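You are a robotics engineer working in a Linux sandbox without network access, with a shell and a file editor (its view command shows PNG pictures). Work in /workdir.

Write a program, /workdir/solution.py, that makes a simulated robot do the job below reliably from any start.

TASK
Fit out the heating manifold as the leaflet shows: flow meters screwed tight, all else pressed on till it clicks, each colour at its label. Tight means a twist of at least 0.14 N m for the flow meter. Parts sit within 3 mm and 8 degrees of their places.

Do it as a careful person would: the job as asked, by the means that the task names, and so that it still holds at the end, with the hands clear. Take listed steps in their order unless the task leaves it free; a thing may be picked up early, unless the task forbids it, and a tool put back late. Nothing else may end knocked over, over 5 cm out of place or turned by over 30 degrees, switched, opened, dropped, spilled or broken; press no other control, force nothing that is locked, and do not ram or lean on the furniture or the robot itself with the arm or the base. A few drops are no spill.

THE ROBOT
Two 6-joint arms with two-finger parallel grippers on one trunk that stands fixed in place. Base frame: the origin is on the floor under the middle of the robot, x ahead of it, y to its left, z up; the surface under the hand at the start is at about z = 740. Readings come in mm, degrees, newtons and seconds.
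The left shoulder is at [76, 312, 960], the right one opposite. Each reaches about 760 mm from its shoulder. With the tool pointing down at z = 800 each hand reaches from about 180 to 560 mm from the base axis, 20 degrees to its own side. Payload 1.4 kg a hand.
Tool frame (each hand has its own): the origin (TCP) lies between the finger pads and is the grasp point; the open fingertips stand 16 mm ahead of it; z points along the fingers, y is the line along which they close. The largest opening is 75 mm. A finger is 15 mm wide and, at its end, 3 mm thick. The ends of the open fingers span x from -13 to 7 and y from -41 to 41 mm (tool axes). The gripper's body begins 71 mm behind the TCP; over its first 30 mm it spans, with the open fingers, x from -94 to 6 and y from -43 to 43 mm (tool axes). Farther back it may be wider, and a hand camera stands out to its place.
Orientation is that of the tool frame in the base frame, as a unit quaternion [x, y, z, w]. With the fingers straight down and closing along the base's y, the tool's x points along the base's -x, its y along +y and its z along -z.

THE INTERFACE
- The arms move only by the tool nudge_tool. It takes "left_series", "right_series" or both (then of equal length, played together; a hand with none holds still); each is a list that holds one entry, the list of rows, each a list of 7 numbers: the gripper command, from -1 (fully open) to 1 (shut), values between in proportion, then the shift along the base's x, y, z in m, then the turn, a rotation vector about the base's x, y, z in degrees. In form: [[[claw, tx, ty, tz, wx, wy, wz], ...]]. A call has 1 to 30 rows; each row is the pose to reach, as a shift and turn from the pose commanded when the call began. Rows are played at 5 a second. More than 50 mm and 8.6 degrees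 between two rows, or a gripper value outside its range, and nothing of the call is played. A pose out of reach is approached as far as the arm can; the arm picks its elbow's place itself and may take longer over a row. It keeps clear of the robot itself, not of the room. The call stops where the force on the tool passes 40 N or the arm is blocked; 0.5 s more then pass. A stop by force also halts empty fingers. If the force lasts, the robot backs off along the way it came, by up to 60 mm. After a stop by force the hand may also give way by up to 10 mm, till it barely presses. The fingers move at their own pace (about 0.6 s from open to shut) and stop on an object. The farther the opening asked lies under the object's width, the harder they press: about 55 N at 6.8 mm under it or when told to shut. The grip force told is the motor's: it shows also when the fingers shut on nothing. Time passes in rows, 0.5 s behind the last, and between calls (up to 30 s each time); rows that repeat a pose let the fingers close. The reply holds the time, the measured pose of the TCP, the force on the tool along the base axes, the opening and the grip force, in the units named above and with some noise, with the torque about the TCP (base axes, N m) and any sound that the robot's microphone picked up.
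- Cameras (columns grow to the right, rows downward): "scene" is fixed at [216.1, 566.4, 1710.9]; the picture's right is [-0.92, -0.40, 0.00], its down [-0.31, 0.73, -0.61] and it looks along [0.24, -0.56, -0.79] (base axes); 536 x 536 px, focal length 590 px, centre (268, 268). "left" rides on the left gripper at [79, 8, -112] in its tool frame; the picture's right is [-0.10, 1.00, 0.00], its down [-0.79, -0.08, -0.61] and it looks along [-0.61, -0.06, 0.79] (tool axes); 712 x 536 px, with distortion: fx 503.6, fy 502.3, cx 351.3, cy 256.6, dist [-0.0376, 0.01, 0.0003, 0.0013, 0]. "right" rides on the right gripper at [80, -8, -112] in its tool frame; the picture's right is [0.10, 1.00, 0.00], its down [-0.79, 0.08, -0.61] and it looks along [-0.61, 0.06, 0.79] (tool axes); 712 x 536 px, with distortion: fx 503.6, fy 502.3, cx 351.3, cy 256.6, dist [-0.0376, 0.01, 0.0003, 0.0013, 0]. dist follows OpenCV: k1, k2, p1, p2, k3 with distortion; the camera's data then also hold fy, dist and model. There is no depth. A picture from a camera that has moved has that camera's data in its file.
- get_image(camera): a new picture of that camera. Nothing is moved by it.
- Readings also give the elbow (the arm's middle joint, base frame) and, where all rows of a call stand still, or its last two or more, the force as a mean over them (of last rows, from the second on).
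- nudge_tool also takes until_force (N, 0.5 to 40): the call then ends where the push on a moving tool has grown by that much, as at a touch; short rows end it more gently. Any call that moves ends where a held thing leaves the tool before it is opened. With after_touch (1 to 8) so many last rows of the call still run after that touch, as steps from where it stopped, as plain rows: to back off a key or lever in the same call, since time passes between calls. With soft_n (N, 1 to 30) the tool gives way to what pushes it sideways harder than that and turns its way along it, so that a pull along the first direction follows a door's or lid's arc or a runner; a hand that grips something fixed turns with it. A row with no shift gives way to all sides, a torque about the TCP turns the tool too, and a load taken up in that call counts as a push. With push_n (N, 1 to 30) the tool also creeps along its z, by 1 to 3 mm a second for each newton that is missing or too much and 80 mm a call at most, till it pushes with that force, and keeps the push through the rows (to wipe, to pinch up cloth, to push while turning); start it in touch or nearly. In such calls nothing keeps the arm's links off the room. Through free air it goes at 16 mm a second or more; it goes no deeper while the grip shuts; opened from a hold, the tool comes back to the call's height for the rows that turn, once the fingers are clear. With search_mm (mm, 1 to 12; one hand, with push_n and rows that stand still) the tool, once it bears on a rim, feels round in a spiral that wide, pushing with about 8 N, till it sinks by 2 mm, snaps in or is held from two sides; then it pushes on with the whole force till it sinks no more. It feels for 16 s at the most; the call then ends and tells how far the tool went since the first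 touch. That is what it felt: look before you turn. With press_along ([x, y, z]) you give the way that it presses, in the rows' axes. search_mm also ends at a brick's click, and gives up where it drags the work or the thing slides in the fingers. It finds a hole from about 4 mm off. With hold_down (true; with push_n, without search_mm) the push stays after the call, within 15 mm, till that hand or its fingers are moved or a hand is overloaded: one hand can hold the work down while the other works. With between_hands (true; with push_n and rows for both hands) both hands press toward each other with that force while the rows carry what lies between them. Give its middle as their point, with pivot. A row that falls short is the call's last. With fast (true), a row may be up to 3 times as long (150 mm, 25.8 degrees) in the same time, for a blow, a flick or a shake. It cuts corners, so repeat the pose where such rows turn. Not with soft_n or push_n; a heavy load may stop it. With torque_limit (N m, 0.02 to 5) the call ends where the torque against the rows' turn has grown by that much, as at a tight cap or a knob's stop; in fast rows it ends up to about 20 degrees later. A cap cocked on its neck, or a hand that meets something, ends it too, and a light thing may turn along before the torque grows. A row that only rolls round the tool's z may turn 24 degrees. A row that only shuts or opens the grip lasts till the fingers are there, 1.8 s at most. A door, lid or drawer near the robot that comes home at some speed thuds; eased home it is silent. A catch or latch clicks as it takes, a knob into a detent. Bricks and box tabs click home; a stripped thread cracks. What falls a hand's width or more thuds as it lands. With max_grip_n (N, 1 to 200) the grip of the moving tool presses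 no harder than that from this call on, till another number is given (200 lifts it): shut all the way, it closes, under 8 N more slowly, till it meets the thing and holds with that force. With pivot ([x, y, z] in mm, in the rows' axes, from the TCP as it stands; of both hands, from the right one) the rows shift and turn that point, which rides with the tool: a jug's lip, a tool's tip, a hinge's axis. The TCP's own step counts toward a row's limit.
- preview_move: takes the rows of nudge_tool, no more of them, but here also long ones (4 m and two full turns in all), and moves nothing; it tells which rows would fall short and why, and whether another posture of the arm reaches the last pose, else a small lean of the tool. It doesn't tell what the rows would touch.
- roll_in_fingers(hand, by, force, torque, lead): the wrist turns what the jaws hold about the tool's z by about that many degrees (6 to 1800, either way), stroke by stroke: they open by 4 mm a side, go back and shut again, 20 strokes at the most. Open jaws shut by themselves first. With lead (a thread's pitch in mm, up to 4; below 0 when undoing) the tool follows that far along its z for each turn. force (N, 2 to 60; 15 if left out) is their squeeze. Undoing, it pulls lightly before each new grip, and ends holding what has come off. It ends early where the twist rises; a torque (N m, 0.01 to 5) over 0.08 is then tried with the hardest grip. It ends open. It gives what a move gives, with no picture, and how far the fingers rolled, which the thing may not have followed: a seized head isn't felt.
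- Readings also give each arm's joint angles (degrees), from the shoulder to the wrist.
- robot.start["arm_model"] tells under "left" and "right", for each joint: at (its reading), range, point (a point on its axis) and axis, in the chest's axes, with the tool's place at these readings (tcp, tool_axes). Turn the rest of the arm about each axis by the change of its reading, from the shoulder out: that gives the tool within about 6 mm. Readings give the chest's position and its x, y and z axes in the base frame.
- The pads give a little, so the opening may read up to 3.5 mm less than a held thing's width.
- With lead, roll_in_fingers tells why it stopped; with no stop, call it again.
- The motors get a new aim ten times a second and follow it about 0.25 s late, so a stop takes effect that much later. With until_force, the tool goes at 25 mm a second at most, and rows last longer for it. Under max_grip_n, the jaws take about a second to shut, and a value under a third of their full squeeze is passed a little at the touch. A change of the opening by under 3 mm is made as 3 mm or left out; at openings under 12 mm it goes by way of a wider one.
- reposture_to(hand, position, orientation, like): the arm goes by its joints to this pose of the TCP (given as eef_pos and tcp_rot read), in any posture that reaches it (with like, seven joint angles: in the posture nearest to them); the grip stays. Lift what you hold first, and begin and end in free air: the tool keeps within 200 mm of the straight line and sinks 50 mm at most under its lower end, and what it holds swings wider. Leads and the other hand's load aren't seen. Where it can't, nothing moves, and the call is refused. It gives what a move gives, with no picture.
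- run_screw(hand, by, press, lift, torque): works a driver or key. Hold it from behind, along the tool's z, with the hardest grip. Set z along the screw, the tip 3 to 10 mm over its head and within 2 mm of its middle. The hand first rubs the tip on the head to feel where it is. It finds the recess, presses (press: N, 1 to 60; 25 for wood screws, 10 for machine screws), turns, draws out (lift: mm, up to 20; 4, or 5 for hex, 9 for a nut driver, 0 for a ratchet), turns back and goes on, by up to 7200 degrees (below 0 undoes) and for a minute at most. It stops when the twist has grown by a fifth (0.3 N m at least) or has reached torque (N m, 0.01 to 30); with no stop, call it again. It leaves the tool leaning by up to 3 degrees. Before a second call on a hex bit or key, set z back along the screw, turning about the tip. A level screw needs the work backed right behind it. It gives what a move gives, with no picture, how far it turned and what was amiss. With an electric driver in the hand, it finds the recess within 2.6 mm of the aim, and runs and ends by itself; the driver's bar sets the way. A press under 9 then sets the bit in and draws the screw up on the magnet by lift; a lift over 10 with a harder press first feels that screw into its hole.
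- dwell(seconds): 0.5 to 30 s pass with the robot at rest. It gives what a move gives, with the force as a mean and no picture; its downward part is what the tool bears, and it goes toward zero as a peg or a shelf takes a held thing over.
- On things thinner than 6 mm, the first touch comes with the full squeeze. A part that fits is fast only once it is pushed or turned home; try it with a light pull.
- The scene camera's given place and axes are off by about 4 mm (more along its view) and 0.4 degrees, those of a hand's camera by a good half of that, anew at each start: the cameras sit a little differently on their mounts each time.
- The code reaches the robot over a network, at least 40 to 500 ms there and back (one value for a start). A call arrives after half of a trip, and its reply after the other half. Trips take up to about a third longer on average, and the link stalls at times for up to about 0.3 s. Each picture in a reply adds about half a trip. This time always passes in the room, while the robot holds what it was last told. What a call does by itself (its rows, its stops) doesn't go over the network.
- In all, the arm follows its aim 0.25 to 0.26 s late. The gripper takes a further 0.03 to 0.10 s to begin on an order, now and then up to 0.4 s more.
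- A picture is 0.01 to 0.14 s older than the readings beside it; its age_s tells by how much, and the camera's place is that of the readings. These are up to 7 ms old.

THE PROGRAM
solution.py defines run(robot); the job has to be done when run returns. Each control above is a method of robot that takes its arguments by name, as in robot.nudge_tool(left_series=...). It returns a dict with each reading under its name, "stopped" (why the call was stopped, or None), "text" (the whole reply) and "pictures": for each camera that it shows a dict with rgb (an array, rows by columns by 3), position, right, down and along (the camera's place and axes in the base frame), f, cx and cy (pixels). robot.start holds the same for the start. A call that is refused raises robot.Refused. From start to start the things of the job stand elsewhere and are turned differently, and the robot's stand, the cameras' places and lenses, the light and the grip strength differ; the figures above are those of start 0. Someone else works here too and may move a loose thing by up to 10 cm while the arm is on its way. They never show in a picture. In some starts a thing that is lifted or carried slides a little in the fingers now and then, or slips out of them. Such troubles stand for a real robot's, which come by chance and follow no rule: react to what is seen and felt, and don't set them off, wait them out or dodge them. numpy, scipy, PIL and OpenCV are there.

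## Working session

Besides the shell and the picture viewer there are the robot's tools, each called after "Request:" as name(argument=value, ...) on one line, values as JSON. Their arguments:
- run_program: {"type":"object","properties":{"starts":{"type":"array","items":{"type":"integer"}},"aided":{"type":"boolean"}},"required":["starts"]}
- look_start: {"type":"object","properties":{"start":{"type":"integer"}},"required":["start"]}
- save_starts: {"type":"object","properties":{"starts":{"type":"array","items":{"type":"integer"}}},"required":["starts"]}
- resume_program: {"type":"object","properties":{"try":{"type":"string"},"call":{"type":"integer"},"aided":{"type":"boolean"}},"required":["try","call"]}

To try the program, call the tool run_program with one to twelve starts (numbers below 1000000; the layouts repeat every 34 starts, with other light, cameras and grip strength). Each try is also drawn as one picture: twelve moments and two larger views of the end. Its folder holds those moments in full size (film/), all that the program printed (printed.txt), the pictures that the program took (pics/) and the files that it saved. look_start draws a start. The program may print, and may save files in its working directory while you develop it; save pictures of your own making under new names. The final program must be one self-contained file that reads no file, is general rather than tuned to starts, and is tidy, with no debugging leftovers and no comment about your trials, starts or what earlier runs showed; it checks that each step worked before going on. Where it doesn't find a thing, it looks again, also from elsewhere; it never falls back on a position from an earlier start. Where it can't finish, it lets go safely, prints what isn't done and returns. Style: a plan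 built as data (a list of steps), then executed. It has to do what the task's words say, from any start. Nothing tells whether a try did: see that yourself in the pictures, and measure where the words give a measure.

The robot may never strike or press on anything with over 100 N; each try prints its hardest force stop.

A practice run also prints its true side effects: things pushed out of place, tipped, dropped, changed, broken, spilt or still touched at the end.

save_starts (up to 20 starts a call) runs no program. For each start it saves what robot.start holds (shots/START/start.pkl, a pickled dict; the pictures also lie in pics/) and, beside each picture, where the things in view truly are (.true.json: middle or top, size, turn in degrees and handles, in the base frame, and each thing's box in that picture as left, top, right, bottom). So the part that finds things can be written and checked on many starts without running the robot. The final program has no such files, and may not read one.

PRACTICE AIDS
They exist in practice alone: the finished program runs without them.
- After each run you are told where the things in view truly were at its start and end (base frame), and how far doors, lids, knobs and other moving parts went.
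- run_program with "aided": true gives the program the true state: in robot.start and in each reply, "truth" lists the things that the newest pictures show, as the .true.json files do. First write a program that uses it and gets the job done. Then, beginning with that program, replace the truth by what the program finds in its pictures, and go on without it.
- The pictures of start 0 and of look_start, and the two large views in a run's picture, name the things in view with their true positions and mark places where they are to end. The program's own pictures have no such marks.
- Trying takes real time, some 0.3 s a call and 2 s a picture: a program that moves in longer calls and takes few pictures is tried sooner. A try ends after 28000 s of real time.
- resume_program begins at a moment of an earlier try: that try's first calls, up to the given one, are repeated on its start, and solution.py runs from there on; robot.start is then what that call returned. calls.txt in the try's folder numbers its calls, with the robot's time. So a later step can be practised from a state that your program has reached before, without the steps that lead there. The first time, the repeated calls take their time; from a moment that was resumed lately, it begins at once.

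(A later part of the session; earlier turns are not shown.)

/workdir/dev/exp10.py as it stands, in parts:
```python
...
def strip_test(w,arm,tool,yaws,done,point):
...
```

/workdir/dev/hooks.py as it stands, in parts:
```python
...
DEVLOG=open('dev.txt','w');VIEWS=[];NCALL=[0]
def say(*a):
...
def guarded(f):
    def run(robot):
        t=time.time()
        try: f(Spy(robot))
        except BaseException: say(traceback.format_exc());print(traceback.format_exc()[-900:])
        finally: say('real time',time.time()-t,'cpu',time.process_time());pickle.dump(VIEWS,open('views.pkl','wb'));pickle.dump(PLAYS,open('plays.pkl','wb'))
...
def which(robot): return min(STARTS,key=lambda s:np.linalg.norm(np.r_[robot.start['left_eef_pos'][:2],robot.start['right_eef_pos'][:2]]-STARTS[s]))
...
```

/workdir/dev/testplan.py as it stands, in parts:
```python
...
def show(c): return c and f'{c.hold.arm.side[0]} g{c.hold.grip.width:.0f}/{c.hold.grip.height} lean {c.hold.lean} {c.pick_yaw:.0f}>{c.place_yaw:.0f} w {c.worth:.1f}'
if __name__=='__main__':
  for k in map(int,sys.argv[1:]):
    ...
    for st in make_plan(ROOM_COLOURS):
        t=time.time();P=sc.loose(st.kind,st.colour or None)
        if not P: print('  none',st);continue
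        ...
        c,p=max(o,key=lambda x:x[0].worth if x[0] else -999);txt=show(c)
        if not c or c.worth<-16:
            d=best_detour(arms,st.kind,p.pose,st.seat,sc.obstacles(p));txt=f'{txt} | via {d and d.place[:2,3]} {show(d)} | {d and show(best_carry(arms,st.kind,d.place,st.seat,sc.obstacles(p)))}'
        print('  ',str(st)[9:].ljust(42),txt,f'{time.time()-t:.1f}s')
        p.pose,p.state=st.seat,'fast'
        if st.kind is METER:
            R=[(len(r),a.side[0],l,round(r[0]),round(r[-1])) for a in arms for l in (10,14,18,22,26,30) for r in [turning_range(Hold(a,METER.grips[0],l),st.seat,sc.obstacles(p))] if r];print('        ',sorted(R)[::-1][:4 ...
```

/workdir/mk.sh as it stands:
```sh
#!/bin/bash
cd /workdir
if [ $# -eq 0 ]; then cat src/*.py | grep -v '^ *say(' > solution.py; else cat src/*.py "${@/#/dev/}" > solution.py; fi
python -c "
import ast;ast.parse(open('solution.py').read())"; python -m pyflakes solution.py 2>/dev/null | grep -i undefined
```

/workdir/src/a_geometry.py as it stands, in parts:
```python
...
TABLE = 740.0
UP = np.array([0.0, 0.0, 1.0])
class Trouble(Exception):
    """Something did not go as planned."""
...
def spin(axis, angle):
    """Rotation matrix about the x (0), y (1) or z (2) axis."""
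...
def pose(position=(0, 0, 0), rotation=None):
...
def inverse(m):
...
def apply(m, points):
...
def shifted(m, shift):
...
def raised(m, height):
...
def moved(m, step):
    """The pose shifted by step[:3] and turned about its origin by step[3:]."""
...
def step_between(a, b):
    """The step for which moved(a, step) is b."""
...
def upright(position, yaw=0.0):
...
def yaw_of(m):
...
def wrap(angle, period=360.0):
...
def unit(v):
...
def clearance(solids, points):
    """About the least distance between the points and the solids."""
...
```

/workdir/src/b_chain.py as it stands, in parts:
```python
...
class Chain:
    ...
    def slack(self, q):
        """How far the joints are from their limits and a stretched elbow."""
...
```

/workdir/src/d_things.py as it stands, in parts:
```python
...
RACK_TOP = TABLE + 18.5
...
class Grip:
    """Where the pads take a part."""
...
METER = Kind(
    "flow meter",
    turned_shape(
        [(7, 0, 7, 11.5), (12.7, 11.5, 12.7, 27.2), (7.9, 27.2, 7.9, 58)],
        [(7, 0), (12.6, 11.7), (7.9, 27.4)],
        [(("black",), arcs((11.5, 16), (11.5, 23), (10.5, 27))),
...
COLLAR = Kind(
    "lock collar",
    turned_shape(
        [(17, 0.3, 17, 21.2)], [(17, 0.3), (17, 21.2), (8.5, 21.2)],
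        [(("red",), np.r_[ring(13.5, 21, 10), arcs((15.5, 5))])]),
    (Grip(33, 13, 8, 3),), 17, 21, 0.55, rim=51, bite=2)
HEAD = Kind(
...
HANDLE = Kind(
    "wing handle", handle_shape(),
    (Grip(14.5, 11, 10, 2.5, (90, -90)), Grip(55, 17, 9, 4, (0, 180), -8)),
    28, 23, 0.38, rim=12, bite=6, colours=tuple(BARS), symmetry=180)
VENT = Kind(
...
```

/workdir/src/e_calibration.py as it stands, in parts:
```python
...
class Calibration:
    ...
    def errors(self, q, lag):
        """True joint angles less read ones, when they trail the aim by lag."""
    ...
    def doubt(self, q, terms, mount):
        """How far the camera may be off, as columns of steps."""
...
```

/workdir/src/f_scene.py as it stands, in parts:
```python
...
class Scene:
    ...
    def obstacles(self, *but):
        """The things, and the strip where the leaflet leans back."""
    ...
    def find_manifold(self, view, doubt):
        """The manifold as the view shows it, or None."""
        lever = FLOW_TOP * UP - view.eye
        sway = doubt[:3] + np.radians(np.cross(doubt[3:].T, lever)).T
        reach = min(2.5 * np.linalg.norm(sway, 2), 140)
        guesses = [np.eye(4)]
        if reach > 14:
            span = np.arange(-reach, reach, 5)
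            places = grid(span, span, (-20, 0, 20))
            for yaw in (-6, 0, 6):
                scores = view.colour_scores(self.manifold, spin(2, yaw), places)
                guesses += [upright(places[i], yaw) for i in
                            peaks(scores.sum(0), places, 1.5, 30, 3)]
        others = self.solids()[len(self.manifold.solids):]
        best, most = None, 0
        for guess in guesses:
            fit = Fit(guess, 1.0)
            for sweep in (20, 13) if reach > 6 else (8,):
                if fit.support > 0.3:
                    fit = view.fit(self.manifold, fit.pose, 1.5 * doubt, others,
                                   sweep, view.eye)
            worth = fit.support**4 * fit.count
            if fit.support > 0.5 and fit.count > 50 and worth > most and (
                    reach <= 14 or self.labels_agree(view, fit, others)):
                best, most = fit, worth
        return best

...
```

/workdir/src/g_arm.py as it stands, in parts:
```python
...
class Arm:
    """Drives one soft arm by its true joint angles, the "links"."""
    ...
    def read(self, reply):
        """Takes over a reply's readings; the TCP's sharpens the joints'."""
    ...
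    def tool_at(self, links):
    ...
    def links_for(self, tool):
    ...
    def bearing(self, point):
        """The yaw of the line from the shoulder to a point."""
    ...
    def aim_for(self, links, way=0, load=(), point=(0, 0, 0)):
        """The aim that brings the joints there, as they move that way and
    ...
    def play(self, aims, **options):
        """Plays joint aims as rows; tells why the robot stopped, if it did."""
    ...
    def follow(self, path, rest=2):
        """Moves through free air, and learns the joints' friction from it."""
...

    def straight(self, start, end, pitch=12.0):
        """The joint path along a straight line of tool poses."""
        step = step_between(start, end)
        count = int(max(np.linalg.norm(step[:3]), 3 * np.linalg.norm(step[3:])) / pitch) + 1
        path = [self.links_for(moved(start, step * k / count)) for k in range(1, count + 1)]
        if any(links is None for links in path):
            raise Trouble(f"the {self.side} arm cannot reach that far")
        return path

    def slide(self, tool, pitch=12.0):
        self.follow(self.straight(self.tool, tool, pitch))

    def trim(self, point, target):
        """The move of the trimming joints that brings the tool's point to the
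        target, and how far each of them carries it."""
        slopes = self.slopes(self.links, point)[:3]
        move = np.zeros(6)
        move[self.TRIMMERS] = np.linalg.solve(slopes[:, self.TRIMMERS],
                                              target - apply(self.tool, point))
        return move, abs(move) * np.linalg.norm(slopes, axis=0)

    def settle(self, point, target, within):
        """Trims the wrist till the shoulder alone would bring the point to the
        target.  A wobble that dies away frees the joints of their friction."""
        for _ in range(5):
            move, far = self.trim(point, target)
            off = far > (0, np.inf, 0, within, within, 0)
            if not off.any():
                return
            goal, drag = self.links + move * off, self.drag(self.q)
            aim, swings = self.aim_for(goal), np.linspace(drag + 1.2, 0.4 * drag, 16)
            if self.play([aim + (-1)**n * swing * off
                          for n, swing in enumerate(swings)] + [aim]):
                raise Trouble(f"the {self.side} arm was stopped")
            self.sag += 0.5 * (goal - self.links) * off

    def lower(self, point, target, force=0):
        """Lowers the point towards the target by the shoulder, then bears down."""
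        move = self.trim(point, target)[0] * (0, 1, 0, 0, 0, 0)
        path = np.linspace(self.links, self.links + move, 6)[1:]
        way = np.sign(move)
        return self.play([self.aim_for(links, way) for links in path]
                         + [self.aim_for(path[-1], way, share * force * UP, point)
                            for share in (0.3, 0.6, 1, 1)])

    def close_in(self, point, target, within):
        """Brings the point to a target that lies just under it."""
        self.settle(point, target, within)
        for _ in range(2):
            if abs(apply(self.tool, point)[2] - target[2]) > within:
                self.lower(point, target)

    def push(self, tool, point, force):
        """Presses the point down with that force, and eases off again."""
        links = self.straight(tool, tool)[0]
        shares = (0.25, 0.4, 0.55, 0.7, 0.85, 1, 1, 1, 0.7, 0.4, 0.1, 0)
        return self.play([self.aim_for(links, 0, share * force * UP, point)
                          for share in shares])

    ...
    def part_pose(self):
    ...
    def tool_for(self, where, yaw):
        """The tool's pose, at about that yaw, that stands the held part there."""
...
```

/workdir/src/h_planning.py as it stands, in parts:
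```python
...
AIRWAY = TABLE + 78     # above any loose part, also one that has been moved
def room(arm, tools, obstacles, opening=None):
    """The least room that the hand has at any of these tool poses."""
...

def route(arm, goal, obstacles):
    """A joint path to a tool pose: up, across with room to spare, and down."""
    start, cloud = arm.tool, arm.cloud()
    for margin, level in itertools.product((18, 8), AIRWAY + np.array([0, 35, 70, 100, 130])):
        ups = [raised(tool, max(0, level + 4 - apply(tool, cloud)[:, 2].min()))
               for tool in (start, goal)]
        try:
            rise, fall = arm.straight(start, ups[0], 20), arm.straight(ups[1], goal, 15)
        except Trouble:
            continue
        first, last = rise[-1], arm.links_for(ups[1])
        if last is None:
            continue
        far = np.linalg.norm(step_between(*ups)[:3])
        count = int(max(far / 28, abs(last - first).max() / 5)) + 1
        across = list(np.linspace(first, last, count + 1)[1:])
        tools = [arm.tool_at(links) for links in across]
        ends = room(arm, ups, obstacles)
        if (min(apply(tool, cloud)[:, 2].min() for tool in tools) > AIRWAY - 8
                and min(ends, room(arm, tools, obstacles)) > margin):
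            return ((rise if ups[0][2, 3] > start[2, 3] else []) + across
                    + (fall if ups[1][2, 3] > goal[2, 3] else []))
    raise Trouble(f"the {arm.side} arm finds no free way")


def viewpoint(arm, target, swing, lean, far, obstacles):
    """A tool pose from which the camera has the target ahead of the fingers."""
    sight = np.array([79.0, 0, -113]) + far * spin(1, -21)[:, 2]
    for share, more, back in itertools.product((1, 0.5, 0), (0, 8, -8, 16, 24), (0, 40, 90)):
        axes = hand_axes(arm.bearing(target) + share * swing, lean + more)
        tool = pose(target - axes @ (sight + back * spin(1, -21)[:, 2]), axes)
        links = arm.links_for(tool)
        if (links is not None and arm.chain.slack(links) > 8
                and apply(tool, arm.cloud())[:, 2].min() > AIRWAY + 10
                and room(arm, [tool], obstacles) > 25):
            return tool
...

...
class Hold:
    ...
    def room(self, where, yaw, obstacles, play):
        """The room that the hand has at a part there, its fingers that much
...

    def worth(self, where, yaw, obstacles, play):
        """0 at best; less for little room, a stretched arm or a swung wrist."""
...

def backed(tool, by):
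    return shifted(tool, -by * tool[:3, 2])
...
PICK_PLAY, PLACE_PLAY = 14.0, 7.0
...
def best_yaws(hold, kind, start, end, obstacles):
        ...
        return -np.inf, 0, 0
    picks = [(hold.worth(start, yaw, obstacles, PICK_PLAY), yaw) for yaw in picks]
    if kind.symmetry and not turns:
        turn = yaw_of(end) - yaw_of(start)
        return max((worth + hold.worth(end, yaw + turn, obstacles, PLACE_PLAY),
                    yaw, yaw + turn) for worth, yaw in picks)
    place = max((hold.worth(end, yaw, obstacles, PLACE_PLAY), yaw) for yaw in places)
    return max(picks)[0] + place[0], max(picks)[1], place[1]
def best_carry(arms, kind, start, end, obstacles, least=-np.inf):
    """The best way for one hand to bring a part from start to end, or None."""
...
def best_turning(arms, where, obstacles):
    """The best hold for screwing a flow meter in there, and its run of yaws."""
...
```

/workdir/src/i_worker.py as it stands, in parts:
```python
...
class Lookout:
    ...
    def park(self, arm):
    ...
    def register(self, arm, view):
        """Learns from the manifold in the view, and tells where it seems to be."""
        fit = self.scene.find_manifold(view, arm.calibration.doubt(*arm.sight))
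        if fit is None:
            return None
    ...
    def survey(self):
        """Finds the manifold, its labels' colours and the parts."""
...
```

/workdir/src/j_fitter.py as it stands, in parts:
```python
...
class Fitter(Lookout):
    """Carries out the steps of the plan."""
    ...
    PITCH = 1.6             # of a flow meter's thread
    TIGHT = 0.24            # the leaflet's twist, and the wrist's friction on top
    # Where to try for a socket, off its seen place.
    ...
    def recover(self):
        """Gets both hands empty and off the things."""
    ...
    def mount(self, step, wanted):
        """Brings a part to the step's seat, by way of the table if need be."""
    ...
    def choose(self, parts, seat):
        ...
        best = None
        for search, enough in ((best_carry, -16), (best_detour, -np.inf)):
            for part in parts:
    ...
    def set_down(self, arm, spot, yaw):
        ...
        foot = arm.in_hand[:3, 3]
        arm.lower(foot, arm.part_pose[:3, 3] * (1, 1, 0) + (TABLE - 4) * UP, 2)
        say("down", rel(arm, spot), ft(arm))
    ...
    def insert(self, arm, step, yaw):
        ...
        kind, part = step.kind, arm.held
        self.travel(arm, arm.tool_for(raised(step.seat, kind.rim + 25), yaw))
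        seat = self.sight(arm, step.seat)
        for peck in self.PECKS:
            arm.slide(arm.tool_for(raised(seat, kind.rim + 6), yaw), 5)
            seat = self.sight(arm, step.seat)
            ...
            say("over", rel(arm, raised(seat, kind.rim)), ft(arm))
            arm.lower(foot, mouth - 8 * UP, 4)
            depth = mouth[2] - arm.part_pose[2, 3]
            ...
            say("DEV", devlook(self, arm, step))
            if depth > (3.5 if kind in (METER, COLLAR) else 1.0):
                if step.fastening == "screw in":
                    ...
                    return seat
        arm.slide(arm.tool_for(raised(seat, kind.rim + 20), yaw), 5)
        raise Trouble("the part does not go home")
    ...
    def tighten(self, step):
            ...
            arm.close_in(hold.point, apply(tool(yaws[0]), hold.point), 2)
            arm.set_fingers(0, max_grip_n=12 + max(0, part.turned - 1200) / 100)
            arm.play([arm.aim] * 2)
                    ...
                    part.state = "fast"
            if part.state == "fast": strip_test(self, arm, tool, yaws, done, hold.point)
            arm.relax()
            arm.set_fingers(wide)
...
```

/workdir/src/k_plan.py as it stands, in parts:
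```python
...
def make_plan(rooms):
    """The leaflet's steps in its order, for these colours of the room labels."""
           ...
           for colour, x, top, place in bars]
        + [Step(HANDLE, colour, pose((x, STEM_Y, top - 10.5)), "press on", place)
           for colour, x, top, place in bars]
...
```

```bash
cd /workdir && python - <<'EOF'
s=open('src/h_planning.py').read()
a=s.index('def route(');b=s.index('def viewpoint')
s=s[:a]+'''def ladder(arm, tool, obstacles):
    """Tool poses that lead up from this one; they draw in towards the shoulder
    where the arm would get stretched."""
    def worth(rung):
        links = arm.links_for(rung)
        return -np.inf if links is None else (
            min(room(arm, [rung], obstacles), 8) + 0.3 * min(arm.chain.slack(links), 20))

    inward = -spin(2, arm.bearing(tool[:3, 3]))[:, 0]
    rungs = [tool]
    while len(rungs) < 16:
        rung = max((shifted(rungs[-1], 16 * unit(UP + pull * inward))
                    for pull in (0, 0.5, 1, 2)), key=worth)
        if arm.links_for(rung) is None:
            break
        rungs.append(rung)
    return rungs


def route(arm, goal, obstacles):
    """A joint path to a tool pose: up, across with room to spare, and down."""
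    if arm.links_for(goal) is None:
        raise Trouble(f"the {arm.side} arm cannot reach that far")
    cloud = arm.cloud()

    def is_open(links, margin):
        points = apply(arm.tool_at(links), cloud)
        return points[:, 2].min() > AIRWAY and clearance(obstacles, points) > margin

    rise = [arm.links] + [arm.links_for(t) for t in ladder(arm, arm.tool, obstacles)[1:]]
    fall = [arm.links_for(t) for t in ladder(arm, goal, obstacles)]
    for margin in (18, 8, 2):
        ends = ([n for n, links in enumerate(side) if is_open(links, margin)]
                for side in (rise, fall))
        for up, down in sorted(itertools.product(*ends), key=sum):
            far = arm.tool_at(rise[up])[:3, 3] - arm.tool_at(fall[down])[:3, 3]
            count = max(np.linalg.norm(far) / 28, abs(rise[up] - fall[down]).max() / 5)
            across = list(np.linspace(rise[up], fall[down], int(count) + 2)[1:])
            if all(is_open(links, margin) for links in across):
                return rise[1:up + 1] + across + fall[:down][::-1]
    raise Trouble(f"the {arm.side} arm finds no free way")


'''+s[b:]
a=s.index('    def worth(self');b=s.index('def backed')
s=s[:a]+'''    def worth(self, where, yaw, obstacles, play, hover=0):
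        """0 at best; less for little room, a swung wrist, or an arm that is
        stretched as it hovers that high."""
        arm, tool = self.arm, self.tool(where, yaw)
        links = arm.links_for(raised(tool, hover))
        if links is None or arm.links_for(raised(tool, hover + 25)) is None:
            return -np.inf
        free = self.room(where, yaw, obstacles, play)
        if free < 1:
            return -np.inf
        return (2 * min(free - 6, 0) + 0.4 * min(arm.chain.slack(links) - 14, 0)
                + 0.3 * min(links[2] - 58, 0)
                - 0.04 * abs(wrap(yaw - arm.bearing(where[:3, 3]))))


'''+s[b:]
s=s.replace('''    picks = [(hold.worth(start, yaw, obstacles, PICK_PLAY), yaw) for yaw in picks]
''','''    picks = [(hold.worth(start, yaw, obstacles, PICK_PLAY), yaw) for yaw in picks]
    placing = obstacles, PLACE_PLAY, (kind.rim + 8) * (end[2, 3] > RACK_TOP)
''')
s=s.replace("hold.worth(end, yaw + turn, obstacles, PLACE_PLAY)","hold.worth(end, yaw + turn, *placing)").replace("hold.worth(end, yaw, obstacles, PLACE_PLAY)","hold.worth(end, yaw, *placing)")
open('src/h_planning.py','w').write(s)

s=open('src/g_arm.py').read()
a=s.index('    def straight(self');b=s.index('    def trim(self')
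s=s[:a]+'''    def slide(self, tool, pitch=12.0):
        """Moves along a straight line, as far as the arm reaches."""
        start = self.tool
        step = step_between(start, tool)
        count = int(max(np.linalg.norm(step[:3]), 3 * np.linalg.norm(step[3:])) / pitch) + 1
        path = (self.links_for(moved(start, step * (n + 1) / count)) for n in range(count))
        path = list(itertools.takewhile(lambda links: links is not None, path))
        if path:
            self.follow(path)

'''+s[b:]
a=s.index('    def settle(self');b=s.index('    def close_in')
s=s[:a]+'''    def settle(self, point, target, within):
        """Trims the wrist till the shoulder alone would bring the point to the
        target.  A wobble that dies away frees the joints of their friction."""
        for _ in range(5):
            move, far = self.trim(point, target)
            off = far > (0, np.inf, 0, within, within, 0)
            if not off.any():
                return
            goal, drag = self.links + move * off, self.drag(self.q)
            aim = np.where(off, self.aim_for(goal), self.aim)
            swings = np.linspace(drag + 1.2, 0.4 * drag, 16) * off
            if self.play([aim + (-1)**n * swing for n, swing in enumerate(swings)] + [aim]):
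                raise Trouble(f"the {self.side} arm was stopped")
            self.sag += 0.5 * (goal - self.links) * off

    def lower(self, point, target):
        """Lowers the point towards the target by the shoulder alone."""
        shoulder = np.arange(6) == 1
        move = self.trim(point, target)[0] * shoulder
        path = self.links + move * np.array([0, 0.2, 0.4, 0.6, 0.8, 1, 1])[:, None]
        self.play([np.where(shoulder, self.aim_for(links, np.sign(move)), self.aim)
                   for links in path])

'''+s[b:]
s=s.replace('''        links = self.straight(tool, tool)[0]
''','''        links = self.links_for(tool)
''')
open('src/g_arm.py','w').write(s)

s=open('src/j_fitter.py').read()
s=s.replace("arm.lower(foot, arm.part_pose[:3, 3] * (1, 1, 0) + (TABLE - 4) * UP, 2)","arm.lower(foot, arm.part_pose[:3, 3] * (1, 1, 0) + (TABLE - 8) * UP)")
s=s.replace("kind.rim + 25), yaw))","kind.rim + 30), yaw))").replace("kind.rim + 6), yaw), 5)","kind.rim + 8), yaw), 5)").replace("kind.rim + 20), yaw), 5)","kind.rim + 30), yaw), 5)")
s=s.replace("arm.lower(foot, mouth - 8 * UP, 4)","arm.lower(foot, mouth - 12 * UP)")
s=s.replace("if depth > (3.5 if kind in (METER, COLLAR) else 1.0):","if depth > (2.5 if kind in (METER, COLLAR) else 1.0):")
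s=s.replace("max_grip_n=12 + max(0, part.turned - 1200) / 100","max_grip_n=17 + max(0, part.turned - 1200) / 100").replace("TIGHT = 0.24 ","TIGHT = 0.27 ")
s=s.replace('''            if part.state == "fast": strip_test(self, arm, tool, yaws, done, hold.point)
''','')
s=s.replace("((best_carry, -16), (best_detour, -np.inf))","((best_carry, -22), (best_detour, -np.inf))")
open('src/j_fitter.py','w').write(s)
s=open('src/d_things.py').read()
s=s.replace("rim=51, bite=2","rim=33, bite=2").replace("28, 23, 0.38, rim=12, bite=6","28, 23, 0.38, rim=13, bite=3")
open('src/d_things.py','w').write(s)
s=open('src/k_plan.py').read()
s=s.replace("top - 10.5)","top - 9.3)")
open('src/k_plan.py','w').write(s)
s=open('src/i_worker.py').read()
s=s.replace('''        fit = self.scene.find_manifold(view, arm.calibration.doubt(*arm.sight))
''','''        doubt = arm.calibration.doubt(*arm.sight)
        fit = self.scene.find_manifold(view, doubt)
        if fit is None and len(arm.calibration.sights) > 4:
            fit = self.scene.find_manifold(view, 3 * doubt)
''')
open('src/i_worker.py','w').write(s)
s=open('src/f_scene.py').read()
s=s.replace("if fit.support > 0.5 and fit.count > 50 and worth > most and (","if fit.support > 0.5 and fit.count > 30 and worth > most and (")
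open('src/f_scene.py','w').write(s)
s=open('dev/testplan.py').read()
s=s.replace("c.worth<-16","c.worth<-22")
s=s.replace("""        p.pose,p.state=st.seat,'fast'
""","""        for cc,a,b in ([(c,p.pose,st.seat)] if c and c.worth>=-22 else [(d,p.pose,d.place),(best_carry(arms,st.kind,d.place,st.seat,sc.obstacles(p)),d.place,st.seat)] if d else []):
            p.pose=a;arm=cc.hold.arm;put(arm,Arm.PARKED);arm.opening=arm.gap=cc.hold.grip.width+14;t0=cc.hold.tool(a,cc.pick_yaw)
            try:
                route(arm,backed(t0,60),sc.obstacles());arm.held=p;p.state='held';arm.in_hand=inverse(t0)@a;arm.opening=0;arm.gap=cc.hold.grip.width;put(arm,arm.links_for(raised(t0,35)))
                route(arm,arm.tool_for(raised(b,st.kind.rim+30 if b is st.seat else 20),cc.place_yaw),sc.obstacles());arm.held=None;p.state='loose';p.pose=b;put(arm,arm.links_for(backed(cc.hold.tool(b,cc.place_yaw),55)));arm.opening=arm.gap=arm.gap+9
                route(arm,arm.tool_at(Arm.PARKED),sc.obstacles())
            except Trouble as e: print('      ROUTE',e,arm.held);arm.held=None
        p.pose,p.state=st.seat,'fast'
""")
s=s.replace("if __name__","def put(arm,links):\n    arm.q=arm.aim=links-arm.calibration.errors(links,np.zeros(6))\nif __name__")
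a=s.index("            R=[(len(r)")
s=s[:a]+"            h,y=best_turning(arms,st.seat,sc.obstacles(p));print('        turn',h.arm.side,h.lean,len(y))\n"
open('dev/testplan.py','w').write(s)
EOF
cd dev && time python testplan.py 0 2 2>&1 | cut -c1-170
```

```text
layout 0
  none screw in the flow meter at circuit 1
  none screw in the flow meter at circuit 2
  none screw in the flow meter at circuit 3
  none screw in the flow meter at circuit 4
  none press on the lock collar at circuit 1
  none press on the lock collar at circuit 2
  none press on the lock collar at circuit 3
  none press on the lock collar at circuit 4
   the green valve head at circuit 1          r g42/42 lean 42 -10>30 w -10.6 0.3s
   the yellow valve head at circuit 2         r g42/42 lean 38 -9>41 w -10.1 0.3s
   the purple valve head at circuit 3         r g42/42 lean 34 -10>44 w -9.6 0.4s
   the orange valve head at circuit 4         r g42/42 lean 54 -4>39 w -18.5 0.4s
   the blue thermometer at the return bar     l g40/20 lean 34 -28>-38 w -10.6 0.4s
   the red thermometer at the flow bar        l g40/20 lean 14 3>-7 w -4.4 0.2s
   the blue wing handle at the return bar     None | via [-225.00  120.00] r g14/11 lean 10 -79>45 w -21.6 | l g55/17 lean 30 315>0 w -21.6 16.3s
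   the red wing handle at the flow bar        r g55/17 lean 46 8>0 w -29.6 | via [-225.00   70.00] r g14/11 lean 10 -82>90 w -6.8 | l g14/11 lean 10 -90>-90 w -6.8 1.3s
  none press on the air vent at the return bar
  none press on the air vent at the flow bar
layout 2
  none screw in the flow meter at circuit 1
  none screw in the flow meter at circuit 2
  none screw in the flow meter at circuit 3
  none screw in the flow meter at circuit 4
  none press on the lock collar at circuit 1
  none press on the lock collar at circuit 2
  none press on the lock collar at circuit 3
  none press on the lock collar at circuit 4
   the green valve head at circuit 1          r g42/42 lean 42 -24>30 w -11.2 0.3s
   the yellow valve head at circuit 2         r g42/42 lean 54 -8>41 w -15.5 0.3s
   the purple valve head at circuit 3         r g42/42 lean 34 -11>44 w -9.6 0.4s
   the orange valve head at circuit 4         r g42/42 lean 34 7>47 w -9.8 0.5s
   the blue thermometer at the return bar     l g40/20 lean 34 -29>-35 w -10.3 0.2s
   the red thermometer at the flow bar        l g40/20 lean 10 2>-4 w -5.2 0.2s
   the blue wing handle at the return bar     None | via [-225.00  120.00] r g55/17 lean 26 -37>135 w -21.6 | l g55/17 lean 30 315>0 w -21.6 17.2s
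   the red wing handle at the flow bar        r g14/11 lean 42 81>90 w -22.5 | via [-225.00   70.00] r g14/11 lean 10 -99>75 w -7.4 | l g14/11 lean 10 255>-90 w -7.4 1.6s
  none press on the air vent at the return bar
  none press on the air vent at the flow bar
real	0m43.040s
user	0m40.833s
sys	0m2.328s
```

```bash
cd /workdir/dev && sed -i "s/st.colour or None/st.colour/" testplan.py && (python testplan.py $(seq 0 2 33) > ../tmp/p0.txt 2>&1 & python testplan.py $(seq 1 2 33) > ../tmp/p1.txt 2>&1; wait); cat ../tmp/p0.txt ../tmp/p1.txt | awk '/^layout/{l=$2} /ROUTE|none|Error|via None/{print l, $0}' | cut -c1-150; head -26 ../tmp/p0.txt | cut -c1-170
```

```text
Still running in the background as job /tmp/bash_jobs.1000/a1c27dea2743 (pid 4988).
```

```bash
cd /workdir && cat >> dev/hooks.py <<'EOF'
_print=print
def print(*a,**k):
    if 'file' in k: _print(*a,**k)
    else: _print('PRINT',*a,file=DEVLOG,flush=True)
EOF
sed -i 's/say(traceback.format_exc());print(traceback/say(traceback.format_exc());_print(traceback/' dev/hooks.py
cat > dev/exp11.py <<'EOF'

def main(robot):
    k=which(robot);w=Fitter(robot);w.survey();P=make_plan(w.scene.rooms)
    HANDLE.symmetry=360;HANDLE.grips=tuple(Grip(g.width,g.height,g.pad,g.lowest,(t,),g.worth) for g in HANDLE.grips for t in g.turns)
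    for p in w.scene.parts:
        if p.kind is HANDLE: p.pose=upright(p.pose[:3,3],wrap(yaw_of(p.pose),180))
    w.PECKS=w.PECKS[:4]
    for st in (P[15],P[14]):
        w.last_seen=None
        try: w.mount(st,1);say('DONE',st)
        except Trouble as e: _print('FAILED',st,e);say('FAILED',st,e);w.recover()
    for arm in w.arms: w.park(arm)
run=guarded(main)
EOF
./mk.sh hooks.py exp11.py
```

```text
(no output)
```

```bash
cat /tmp/bash_jobs.1000/a1c27dea2743/stdout; cd /workdir; cat tmp/p0.txt tmp/p1.txt | awk '/^layout/{l=$2} /collar/{n=split($0,a," w "); split(a[2],b," "); if(b[1]+0<-12 || $0~/via/) print l,$0}' | cut -c1-170; grep -h "turn" tmp/p?.txt | sort | uniq -c
```

```text
0    the lock collar at circuit 4               None | via None None | None 7.1s
8    the lock collar at circuit 4               None | via None None | None 5.1s
10    the lock collar at circuit 4               None | via None None | None 6.7s
14    the lock collar at circuit 4               None | via None None | None 7.0s
14    the yellow valve head at circuit 2         None | via None None | None 6.2s
20    the blue wing handle at the return bar     None | via None None | None 4.2s
22    the lock collar at circuit 4               None | via None None | None 8.3s
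24    the lock collar at circuit 4               None | via None None | None 5.2s
30    the lock collar at circuit 4               None | via None None | None 6.5s
13    the lock collar at circuit 4               None | via None None | None 5.9s
25    the green valve head at circuit 1          None | via None None | None 4.7s
27    the blue wing handle at the return bar     None | via None None | None 5.3s
29   none screw in the flow meter at circuit 4
29    the lock collar at circuit 4               None | via None None | None 7.2s
29   none press on the air vent at the flow bar
layout 0
   the flow meter at circuit 1                l g25/21 lean 18 -6>-35 w -9.6 3.4s
        turn left 18 25
   the flow meter at circuit 2                l g25/21 lean 26 -4>-39 w -11.1 1.8s
        turn right 18 22
   the flow meter at circuit 3                l g25/21 lean 34 -2>-52 w -13.5 1.1s
        turn right 18 21
   the flow meter at circuit 4                l g25/21 lean 46 7>-23 w -17.5 0.4s
        turn right 18 19
   the lock collar at circuit 1               r g33/13 lean 22 19>44 w -5.8 1.4s
   the lock collar at circuit 2               r g33/13 lean 18 -5>55 w -5.5 1.3s
   the lock collar at circuit 3               r g33/13 lean 10 -17>1 w -5.0 0.8s
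   the lock collar at circuit 4               None | via None None | None 7.1s
   the green valve head at circuit 1          r g42/42 lean 42 -10>30 w -10.6 0.5s
   the yellow valve head at circuit 2         r g42/42 lean 38 -9>41 w -10.1 0.6s
   the purple valve head at circuit 3         r g42/42 lean 34 -10>44 w -9.6 0.6s
   the orange valve head at circuit 4         r g42/42 lean 54 -4>39 w -18.5 0.5s
   the blue thermometer at the return bar     l g40/20 lean 34 -28>-38 w -10.6 0.4s
   the red thermometer at the flow bar        l g40/20 lean 14 3>-7 w -4.4 0.2s
   the blue wing handle at the return bar     None | via [-225.00  120.00] r g14/11 lean 10 -79>45 w -21.6 | l g55/17 lean 30 315>0 w -21.6 26.0s
   the red wing handle at the flow bar        r g55/17 lean 46 8>0 w -29.6 | via [-225.00   70.00] r g14/11 lean 10 -82>90 w -6.8 | l g14/11 lean 10 -90>-90 w -6.8 2.1s
   the air vent at the return bar             None | via [-185.00   70.00] l g32/33 lean 10 5>-47 w -6.8 | r g32/39 lean 26 45>17 w -6.8 3.4s
   the air vent at the flow bar               l g32/39 lean 58 5>-26 w -16.8 0.6s
layout 2
   the flow meter at circuit 1                l g25/21 lean 18 -9>-35 w -9.6 3.1s
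        turn left 18 25
0    the lock collar at circuit 4               None | via None None | None 7.1s
4    the lock collar at circuit 4               r g33/13 lean 34 11>18 w -17.2 0.4s
8    the lock collar at circuit 3               r g33/13 lean 42 0>9 w -13.5 0.5s
8    the lock collar at circuit 4               None | via None None | None 5.1s
10    the lock collar at circuit 4               None | via None None | None 6.7s
14    the lock collar at circuit 4               None | via None None | None 7.0s
16    the lock collar at circuit 4               r g33/13 lean 34 65>18 w -19.9 0.9s
18    the lock collar at circuit 4               r g33/13 lean 26 24>18 w -15.9 0.6s
22    the lock collar at circuit 4               None | via None None | None 8.3s
24    the lock collar at circuit 3               r g33/13 lean 46 18>9 w -13.3 0.6s
24    the lock collar at circuit 4               None | via None None | None 5.2s
28    the lock collar at circuit 4               r g33/13 lean 34 25>18 w -14.5 0.5s
30    the lock collar at circuit 4               None | via None None | None 6.5s
3    the lock collar at circuit 4               r g33/13 lean 46 11>18 w -18.1 0.4s
7    the lock collar at circuit 4               r g33/13 lean 46 1>18 w -15.9 0.3s
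9    the lock collar at circuit 4               r g33/13 lean 26 -23>18 w -20.3 0.8s
13    the lock collar at circuit 4               None | via None None | None 5.9s
15    the lock collar at circuit 4               r g33/13 lean 34 66>18 w -19.1 1.0s
17    the lock collar at circuit 4               r g33/13 lean 38 63>18 w -12.8 0.8s
21    the lock collar at circuit 4               r g33/13 lean 38 65>18 w -12.1 0.7s
25    the lock collar at circuit 3               r g33/13 lean 26 64>49 w -13.7 1.1s
25    the lock collar at circuit 4               r g33/13 lean 42 1>18 w -13.8 0.3s
29    the lock collar at circuit 4               None | via None None | None 7.2s
31    the lock collar at circuit 4               r g33/13 lean 46 47>7 w -14.5 0.6s
     33         turn left 18 25
      1         turn right 14 18
      1         turn right 14 27
     33         turn right 18 19
      1         turn right 18 20
     33         turn right 18 21
     33         turn right 18 22
      1    the air vent at the return bar             None | via [-185.00   70.00] l g32/33 lean 10 -2>-47 w -6.8 | r g32/39 lean 26 45>17 w -6.8 2.3s
      1    the air vent at the return bar             None | via [-185.00   70.00] l g32/33 lean 10 0>-47 w -6.8 | r g32/39 lean 26 45>17 w -6.8 3.2s
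      1    the air vent at the return bar             None | via [-185.00   70.00] l g32/33 lean 10 1>-47 w -6.8 | r g32/39 lean 26 45>17 w -6.8 2.5s
      1    the air vent at the return bar             None | via [-185.00   70.00] l g32/33 lean 10 1>-47 w -6.8 | r g32/39 lean 26 45>17 w -6.8 2.6s
      1    the air vent at the return bar             None | via [-185.00   70.00] l g32/33 lean 10 1>-47 w -6.8 | r g32/39 lean 26 45>17 w -6.8 3.3s
      1    the air vent at the return bar             None | via [-185.00   70.00] l g32/33 lean 10 2>-47 w -6.8 | r g32/39 lean 26 45>17 w -6.8 2.3s
      3    the air vent at the return bar             None | via [-185.00   70.00] l g32/33 lean 10 2>-47 w -6.8 | r g32/39 lean 26 45>17 w -6.8 2.5s
      2    the air vent at the return bar             None | via [-185.00   70.00] l g32/33 lean 10 2>-47 w -6.8 | r g32/39 lean 26 45>17 w -6.8 2.6s
      1    the air vent at the return bar             None | via [-185.00   70.00] l g32/33 lean 10 2>-47 w -6.8 | r g32/39 lean 26 45>17 w -6.8 2.9s
      1    the air vent at the return bar             None | via [-185.00   70.00] l g32/33 lean 10 3>-47 w -6.8 | r g32/39 lean 26 45>17 w -6.8 2.5s
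      1    the air vent at the return bar             None | via [-185.00   70.00] l g32/33 lean 10 3>-47 w -6.8 | r g32/39 lean 26 45>17 w -6.8 3.1s
      1    the air vent at the return bar             None | via [-185.00   70.00] l g32/33 lean 10 4>-47 w -6.8 | r g32/39 lean 26 45>17 w -6.8 2.4s
      1    the air vent at the return bar             None | via [-185.00   70.00] l g32/33 lean 10 4>-47 w -6.8 | r g32/39 lean 26 45>17 w -6.8 2.6s
      1    the air vent at the return bar             None | via [-185.00   70.00] l g32/33 lean 10 5>-47 w -6.8 | r g32/39 lean 26 45>17 w -6.8 3.2s
      1    the air vent at the return bar             None | via [-185.00   70.00] l g32/33 lean 10 5>-47 w -6.8 | r g32/39 lean 26 45>17 w -6.8 3.4s
      1    the air vent at the return bar             None | via [-185.00   70.00] l g32/33 lean 10 6>-47 w -6.8 | r g32/39 lean 26 45>17 w -6.8 2.3s
      1    the air vent at the return bar             None | via [-185.00   70.00] l g32/33 lean 10 6>-47 w -6.8 | r g32/39 lean 26 45>17 w -6.8 2.4s
      1    the air vent at the return bar             None | via [-185.00   70.00] l g32/33 lean 10 7>-47 w -6.8 | r g32/39 lean 26 45>17 w -6.8 2.1s
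      1    the air vent at the return bar             None | via [-185.00   70.00] l g32/33 lean 10 8>-47 w -6.8 | r g32/39 lean 26 45>17 w -6.8 2.4s
      1    the air vent at the return bar             None | via [-185.00   70.00] l g32/33 lean 14 3>-47 w -6.8 | r g32/39 lean 26 45>17 w -6.8 2.7s
      1    the air vent at the return bar             None | via [-185.00   70.00] l g32/33 lean 14 3>-47 w -6.8 | r g32/39 lean 26 45>17 w -6.8 2.8s
      1    the air vent at the return bar             None | via [-185.00   70.00] l g32/33 lean 14 5>-47 w -6.8 | r g32/39 lean 26 45>17 w -6.8 3.5s
      1    the air vent at the return bar             None | via [-185.00   70.00] l g32/33 lean 18 -1>-47 w -6.8 | r g32/39 lean 26 45>17 w -6.8 4.4s
      1    the air vent at the return bar             None | via [-185.00   70.00] l g32/33 lean 18 0>-47 w -6.8 | r g32/39 lean 26 45>17 w -6.8 3.5s
      1    the air vent at the return bar             None | via [-185.00   70.00] l g32/33 lean 18 1>-47 w -6.8 | r g32/39 lean 26 45>17 w -6.8 4.4s
      1    the air vent at the return bar             None | via [-185.00   70.00] l g32/33 lean 18 3>-47 w -6.8 | r g32/39 lean 26 45>17 w -6.8 4.1s
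      1    the air vent at the return bar             None | via [-185.00   70.00] l g32/33 lean 22 6>-47 w -6.8 | r g32/39 lean 26 45>17 w -6.8 3.4s
      1    the air vent at the return bar             None | via [-185.00   70.00] l g32/33 lean 26 3>-47 w -6.8 | r g32/39 lean 26 45>17 w -6.8 3.8s
      1    the air vent at the return bar             None | via [-185.00   70.00] l g32/33 lean 26 5>-47 w -6.8 | r g32/39 lean 26 45>17 w -6.8 3.3s
      1    the air vent at the return bar             None | via [-185.00   70.00] l g32/39 lean 26 4>-47 w -6.8 | r g32/39 lean 26 45>17 w -6.8 4.0s
      1    the air vent at the return bar             r g32/39 lean 50 51>7 w -12.8 1.0s
      1    the blue thermometer at the return bar     l g40/20 lean 34 -11>-33 w -10.0 0.3s
      1    the blue thermometer at the return bar     l g40/20 lean 34 -13>-39 w -10.1 0.2s
      1    the blue thermometer at the return bar     l g40/20 lean 34 -15>-37 w -9.9 0.2s
      1    the blue thermometer at the return bar     l g40/20 lean 34 -16>-33 w -9.9 0.3s
      1    the blue thermometer at the return bar     l g40/20 lean 34 -16>-37 w -9.8 0.3s
      1    the blue thermometer at the return bar     l g40/20 lean 34 -20>-32 w -10.6 0.4s
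      1    the blue thermometer at the return bar     l g40/20 lean 34 -20>-36 w -10.1 0.2s
      1    the blue thermometer at the return bar     l g40/20 lean 34 -22>-36 w -10.1 0.3s
      1    the blue thermometer at the return bar     l g40/20 lean 34 -24>-34 w -10.0 0.2s
      1    the blue thermometer at the return bar     l g40/20 lean 34 -25>-37 w -10.1 0.2s
      1    the blue thermometer at the return bar     l g40/20 lean 34 -27>-35 w -10.2 0.2s
      1    the blue thermometer at the return bar     l g40/20 lean 34 -27>-38 w -10.6 0.3s
      1    the blue thermometer at the return bar     l g40/20 lean 34 -28>-38 w -10.6 0.4s
      1    the blue thermometer at the return bar     l g40/20 lean 34 -29>-35 w -10.3 0.3s
      1    the blue thermometer at the return bar     l g40/20 lean 34 -31>-36 w -10.4 0.3s
      1    the blue thermometer at the return bar     l g40/20 lean 34 -32>-32 w -11.1 0.3s
      1    the blue thermometer at the return bar     l g40/20 lean 34 -32>-36 w -10.4 0.2s
      1    the blue thermometer at the return bar     l g40/20 lean 34 -32>-37 w -10.5 0.3s
      1    the blue thermometer at the return bar     l g40/20 lean 34 -32>-39 w -10.7 0.3s
      1    the blue thermometer at the return bar     l g40/20 lean 34 -33>-35 w -10.3 0.2s
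      1    the blue thermometer at the return bar     l g40/20 lean 34 -34>-36 w -10.4 0.3s
      1    the blue thermometer at the return bar     l g40/20 lean 34 -34>-38 w -11.0 0.4s
      1    the blue thermometer at the return bar     l g40/20 lean 34 -43>-35 w -10.9 0.3s
      1    the blue thermometer at the return bar     l g40/20 lean 34 -44>-32 w -11.6 0.3s
      1    the blue thermometer at the return bar     l g40/20 lean 34 -51>-38 w -11.5 0.4s
      1    the blue thermometer at the return bar     l g40/20 lean 34 -52>-39 w -11.7 0.4s
      1    the blue thermometer at the return bar     l g40/20 lean 34 -57>-32 w -12.2 0.3s
      1    the blue thermometer at the return bar     l g40/20 lean 34 -58>-35 w -11.5 0.3s
      1    the blue thermometer at the return bar     l g40/20 lean 34 -6>-32 w -10.0 0.3s
      1    the blue thermometer at the return bar     l g40/20 lean 38 -52>-31 w -12.0 0.3s
      1    the blue thermometer at the return bar     l g40/20 lean 38 -57>-26 w -12.4 0.4s
      1    the blue thermometer at the return bar     l g40/20 lean 38 -58>-24 w -13.0 0.4s
      1    the blue thermometer at the return bar     l g40/20 lean 42 -24>-29 w -11.6 0.4s
      1    the blue thermometer at the return bar     l g40/20 lean 42 -56>-22 w -13.1 0.3s
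      1    the blue wing handle at the return bar     None | via None None | None 4.2s
      1    the blue wing handle at the return bar     None | via None None | None 5.3s
      1    the blue wing handle at the return bar     None | via [-150.00  -30.00] r g55/17 lean 46 -15>330 w -22.4 | l g55/17 lean 30 330>0 w -22.4 19.1s
      1    the blue wing handle at the return bar     None | via [-150.00  -90.00] r g55/17 lean 42 -36>315 w -21.9 | l g55/17 lean 30 315>0 w -21.9 15.2s
      1    the blue wing handle at the return bar     None | via [-225.00   20.00] r g55/17 lean 38 7>120 w -21.7 | l g55/17 lean 30 300>0 w -21.7 24.8s
      1    the blue wing handle at the return bar     None | via [-225.00  120.00] r g14/11 lean 10 -100>45 w -21.6 | l g55/17 lean 30 315>0 w -21.6 26.6s
      1    the blue wing handle at the return bar     None | via [-225.00  120.00] r g14/11 lean 10 -103>45 w -21.6 | l g55/17 lean 30 315>0 w -21.6 31.4s
      1    the blue wing handle at the return bar     None | via [-225.00  120.00] r g14/11 lean 10 -104>45 w -21.6 | l g55/17 lean 30 315>0 w -21.6 24.3s
      1    the blue wing handle at the return bar     None | via [-225.00  120.00] r g14/11 lean 10 -110>45 w -21.6 | l g55/17 lean 30 315>0 w -21.6 26.6s
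      1    the blue wing handle at the return bar     None | via [-225.00  120.00] r g14/11 lean 10 -69>45 w -21.6 | l g55/17 lean 30 315>0 w -21.6 23.3s
      1    the blue wing handle at the return bar     None | via [-225.00  120.00] r g14/11 lean 10 -72>45 w -21.6 | l g55/17 lean 30 315>0 w -21.6 24.7s
      1    the blue wing handle at the return bar     None | via [-225.00  120.00] r g14/11 lean 10 -79>45 w -21.6 | l g55/17 lean 30 315>0 w -21.6 23.5s
      1    the blue wing handle at the return bar     None | via [-225.00  120.00] r g14/11 lean 10 -79>45 w -21.6 | l g55/17 lean 30 315>0 w -21.6 26.0s
      1    the blue wing handle at the return bar     None | via [-225.00  120.00] r g14/11 lean 10 -94>45 w -21.6 | l g55/17 lean 30 315>0 w -21.6 25.6s
      1    the blue wing handle at the return bar     None | via [-225.00  120.00] r g14/11 lean 10 50>45 w -21.6 | l g55/17 lean 30 315>0 w -21.6 26.5s
      1    the blue wing handle at the return bar     None | via [-225.00  120.00] r g14/11 lean 10 63>45 w -21.6 | l g55/17 lean 30 315>0 w -21.6 24.4s
      1    the blue wing handle at the return bar     None | via [-225.00  120.00] r g14/11 lean 10 66>45 w -21.6 | l g55/17 lean 30 315>0 w -21.6 23.4s
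      1    the blue wing handle at the return bar     None | via [-225.00  120.00] r g14/11 lean 14 -58>45 w -21.6 | l g55/17 lean 30 315>0 w -21.6 22.6s
      1    the blue wing handle at the return bar     None | via [-225.00  120.00] r g14/11 lean 26 -73>45 w -21.6 | l g55/17 lean 30 315>0 w -21.6 27.7s
      1    the blue wing handle at the return bar     None | via [-225.00  120.00] r g14/11 lean 30 51>45 w -21.6 | l g55/17 lean 30 315>0 w -21.6 27.2s
      1    the blue wing handle at the return bar     None | via [-225.00  120.00] r g14/11 lean 38 -73>45 w -21.6 | l g55/17 lean 30 315>0 w -21.6 27.4s
      1    the blue wing handle at the return bar     None | via [-225.00  120.00] r g14/11 lean 42 -71>45 w -21.6 | l g55/17 lean 30 315>0 w -21.6 31.5s
      1    the blue wing handle at the return bar     None | via [-225.00  120.00] r g55/17 lean 22 -33>135 w -21.6 | l g55/17 lean 30 315>0 w -21.6 37.5s
      1    the blue wing handle at the return bar     None | via [-225.00  120.00] r g55/17 lean 26 -37>135 w -21.6 | l g55/17 lean 30 315>0 w -21.6 29.2s
      1    the blue wing handle at the return bar     None | via [-225.00  120.00] r g55/17 lean 26 -8>135 w -21.6 | l g55/17 lean 30 315>0 w -21.6 21.0s
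      1    the blue wing handle at the return bar     None | via [-225.00  120.00] r g55/17 lean 26 7>135 w -21.6 | l g55/17 lean 30 315>0 w -21.6 20.1s
      1    the blue wing handle at the return bar     None | via [-225.00  120.00] r g55/17 lean 30 -19>135 w -21.6 | l g55/17 lean 30 315>0 w -21.6 22.9s
      1    the blue wing handle at the return bar     None | via [-225.00  120.00] r g55/17 lean 30 -26>135 w -21.6 | l g55/17 lean 30 315>0 w -21.6 21.4s
      1    the blue wing handle at the return bar     None | via [-225.00  120.00] r g55/17 lean 34 10>135 w -21.6 | l g55/17 lean 30 315>0 w -21.6 27.5s
      1    the blue wing handle at the return bar     None | via [-225.00  120.00] r g55/17 lean 34 9>135 w -21.6 | l g55/17 lean 30 315>0 w -21.6 28.1s
      1    the blue wing handle at the return bar     None | via [-225.00  120.00] r g55/17 lean 38 -20>135 w -21.6 | l g55/17 lean 30 315>0 w -21.6 22.6s
      1    the blue wing handle at the return bar     None | via [-225.00  120.00] r g55/17 lean 38 -33>135 w -21.6 | l g55/17 lean 30 315>0 w -21.6 22.7s
      1    the blue wing handle at the return bar     None | via [-225.00  120.00] r g55/17 lean 46 15>60 w -24.5 | l g55/17 lean 30 240>0 w -24.5 10.6s
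      1    the blue wing handle at the return bar     r g55/17 lean 46 -27>0 w -29.6 | via [-185.00  -30.00] r g55/17 lean 34 -27>300 w -25.0 | l g55/17 lean 38 300>0 w -25.0 29.0s
```

Request:
run_program(starts=[2,3], aided=true)

```text
start 2: the program ran to its end; ended at 356 s after 144 calls; force stops 0; side effects: none; picture: runs/021_start2/film.png
truly, at the start (base frame, mm): flow meter middle [377.0, 252.0, 777.0], turned -84.0 degrees; flow meter middle [439.0, 259.0, 777.0], turned -84.0 degrees; flow meter middle [500.0, 266.0, 777.0], turned -84.0 degrees; flow meter middle [562.0, 273.0, 777.0], turned -84.0 degrees; lock collar middle [315.0, -196.0, 750.0], turned -87.0 degrees; lock collar middle [493.0, -316.0, 750.0], turned -84.0 degrees; lock collar middle [558.0, -288.0, 750.0], turned -111.0 degrees; lock collar middle [658.0, -349.0, 750.0], turned -91.0 degrees; valve head middle [572.0, -374.0, 766.0], turned -72.0 degrees; valve head middle [373.0, -260.0, 766.0], turned -85.0 degrees; valve head middle [735.0, -393.0, 766.0], turned -102.0 degrees; valve head middle [414.0, -370.0, 766.0], turned -112.0 degrees; pipe thermometer middle [370.0, 311.0, 759.0], turned -84.0 degrees; pipe thermometer middle [432.0, 318.0, 759.0], turned -84.0 degrees; wing handle middle [487.0, -397.0, 752.0], turned -99.0 degrees; wing handle middle [602.0, -468.0, 752.0], turned -127.0 degrees
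truly, at the end (base frame, mm): flow meter middle [377.0, 252.0, 777.0], turned -84.0 degrees; flow meter middle [439.0, 259.0, 777.0], turned -84.0 degrees; flow meter middle [500.0, 266.0, 777.0], turned -84.0 degrees; flow meter middle [562.0, 273.0, 777.0], turned -84.0 degrees; lock collar middle [315.0, -196.0, 750.0], turned -87.0 degrees; lock collar middle [493.0, -316.0, 750.0], turned -84.0 degrees; lock collar middle [558.0, -288.0, 750.0], turned -111.0 degrees; lock collar middle [658.0, -349.0, 750.0], turned -91.0 degrees; valve head middle [572.0, -374.0, 766.0], turned -72.0 degrees; valve head middle [373.0, -260.0, 766.0], turned -85.0 degrees; valve head middle [735.0, -393.0, 766.0], turned -102.0 degrees; valve head middle [414.0, -370.0, 766.0], turned -112.0 degrees; pipe thermometer middle [370.0, 311.0, 759.0], turned -84.0 degrees; pipe thermometer middle [432.0, 318.0, 759.0], turned -84.0 degrees; wing handle middle [485.0, 125.0, 818.0], turned -91.0 degrees; wing handle middle [387.0, 93.0, 752.0], turned -121.0 degrees
FAILED press on the blue wing handle at the return bar the part does not go home

start 3: the program ran to its end; ended at 398 s after 185 calls; force stops 0; side effects: none; picture: runs/021_start3/film.png
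truly, at the start (base frame, mm): flow meter middle [343.0, 224.0, 777.0], turned -73.0 degrees; flow meter middle [402.0, 241.0, 777.0], turned -73.0 degrees; flow meter middle [462.0, 259.0, 777.0], turned -73.0 degrees; flow meter middle [521.0, 277.0, 777.0], turned -73.0 degrees; lock collar middle [344.0, -223.0, 750.0], turned -90.0 degrees; lock collar middle [449.0, -305.0, 750.0], turned -82.0 degrees; lock collar middle [547.0, -298.0, 750.0], turned -78.0 degrees; lock collar middle [715.0, -264.0, 750.0], turned -101.0 degrees; valve head middle [562.0, -397.0, 766.0], turned -81.0 degrees; valve head middle [417.0, -398.0, 766.0], turned -109.0 degrees; valve head middle [703.0, -358.0, 766.0], turned -87.0 degrees; valve head middle [488.0, -367.0, 766.0], turned -77.0 degrees; pipe thermometer middle [326.0, 281.0, 759.0], turned -73.0 degrees; pipe thermometer middle [385.0, 299.0, 759.0], turned -73.0 degrees; wing handle middle [501.0, -478.0, 752.0], turned -79.0 degrees; wing handle middle [614.0, -465.0, 752.0], turned -73.0 degrees
truly, at the end (base frame, mm): flow meter middle [343.0, 224.0, 777.0], turned -73.0 degrees; flow meter middle [402.0, 241.0, 777.0], turned -73.0 degrees; flow meter middle [462.0, 259.0, 777.0], turned -73.0 degrees; flow meter middle [521.0, 277.0, 777.0], turned -73.0 degrees; lock collar middle [344.0, -223.0, 750.0], turned -90.0 degrees; lock collar middle [449.0, -305.0, 750.0], turned -82.0 degrees; lock collar middle [547.0, -298.0, 750.0], turned -78.0 degrees; lock collar middle [715.0, -264.0, 750.0], turned -101.0 degrees; valve head middle [562.0, -397.0, 766.0], turned -81.0 degrees; valve head middle [417.0, -398.0, 766.0], turned -109.0 degrees; valve head middle [703.0, -358.0, 766.0], turned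 -87.0 degrees; valve head middle [488.0, -367.0, 766.0], turned -77.0 degrees; pipe thermometer middle [326.0, 281.0, 759.0], turned -73.0 degrees; pipe thermometer middle [385.0, 299.0, 759.0], turned -73.0 degrees; wing handle middle [383.0, 95.0, 752.0], turned -32.0 degrees; wing handle middle [390.0, -10.0, 752.0], turned -133.0 degrees
FAILED press on the red wing handle at the flow bar the part does not go home
FAILED press on the blue wing handle at the return bar the part does not go home
```

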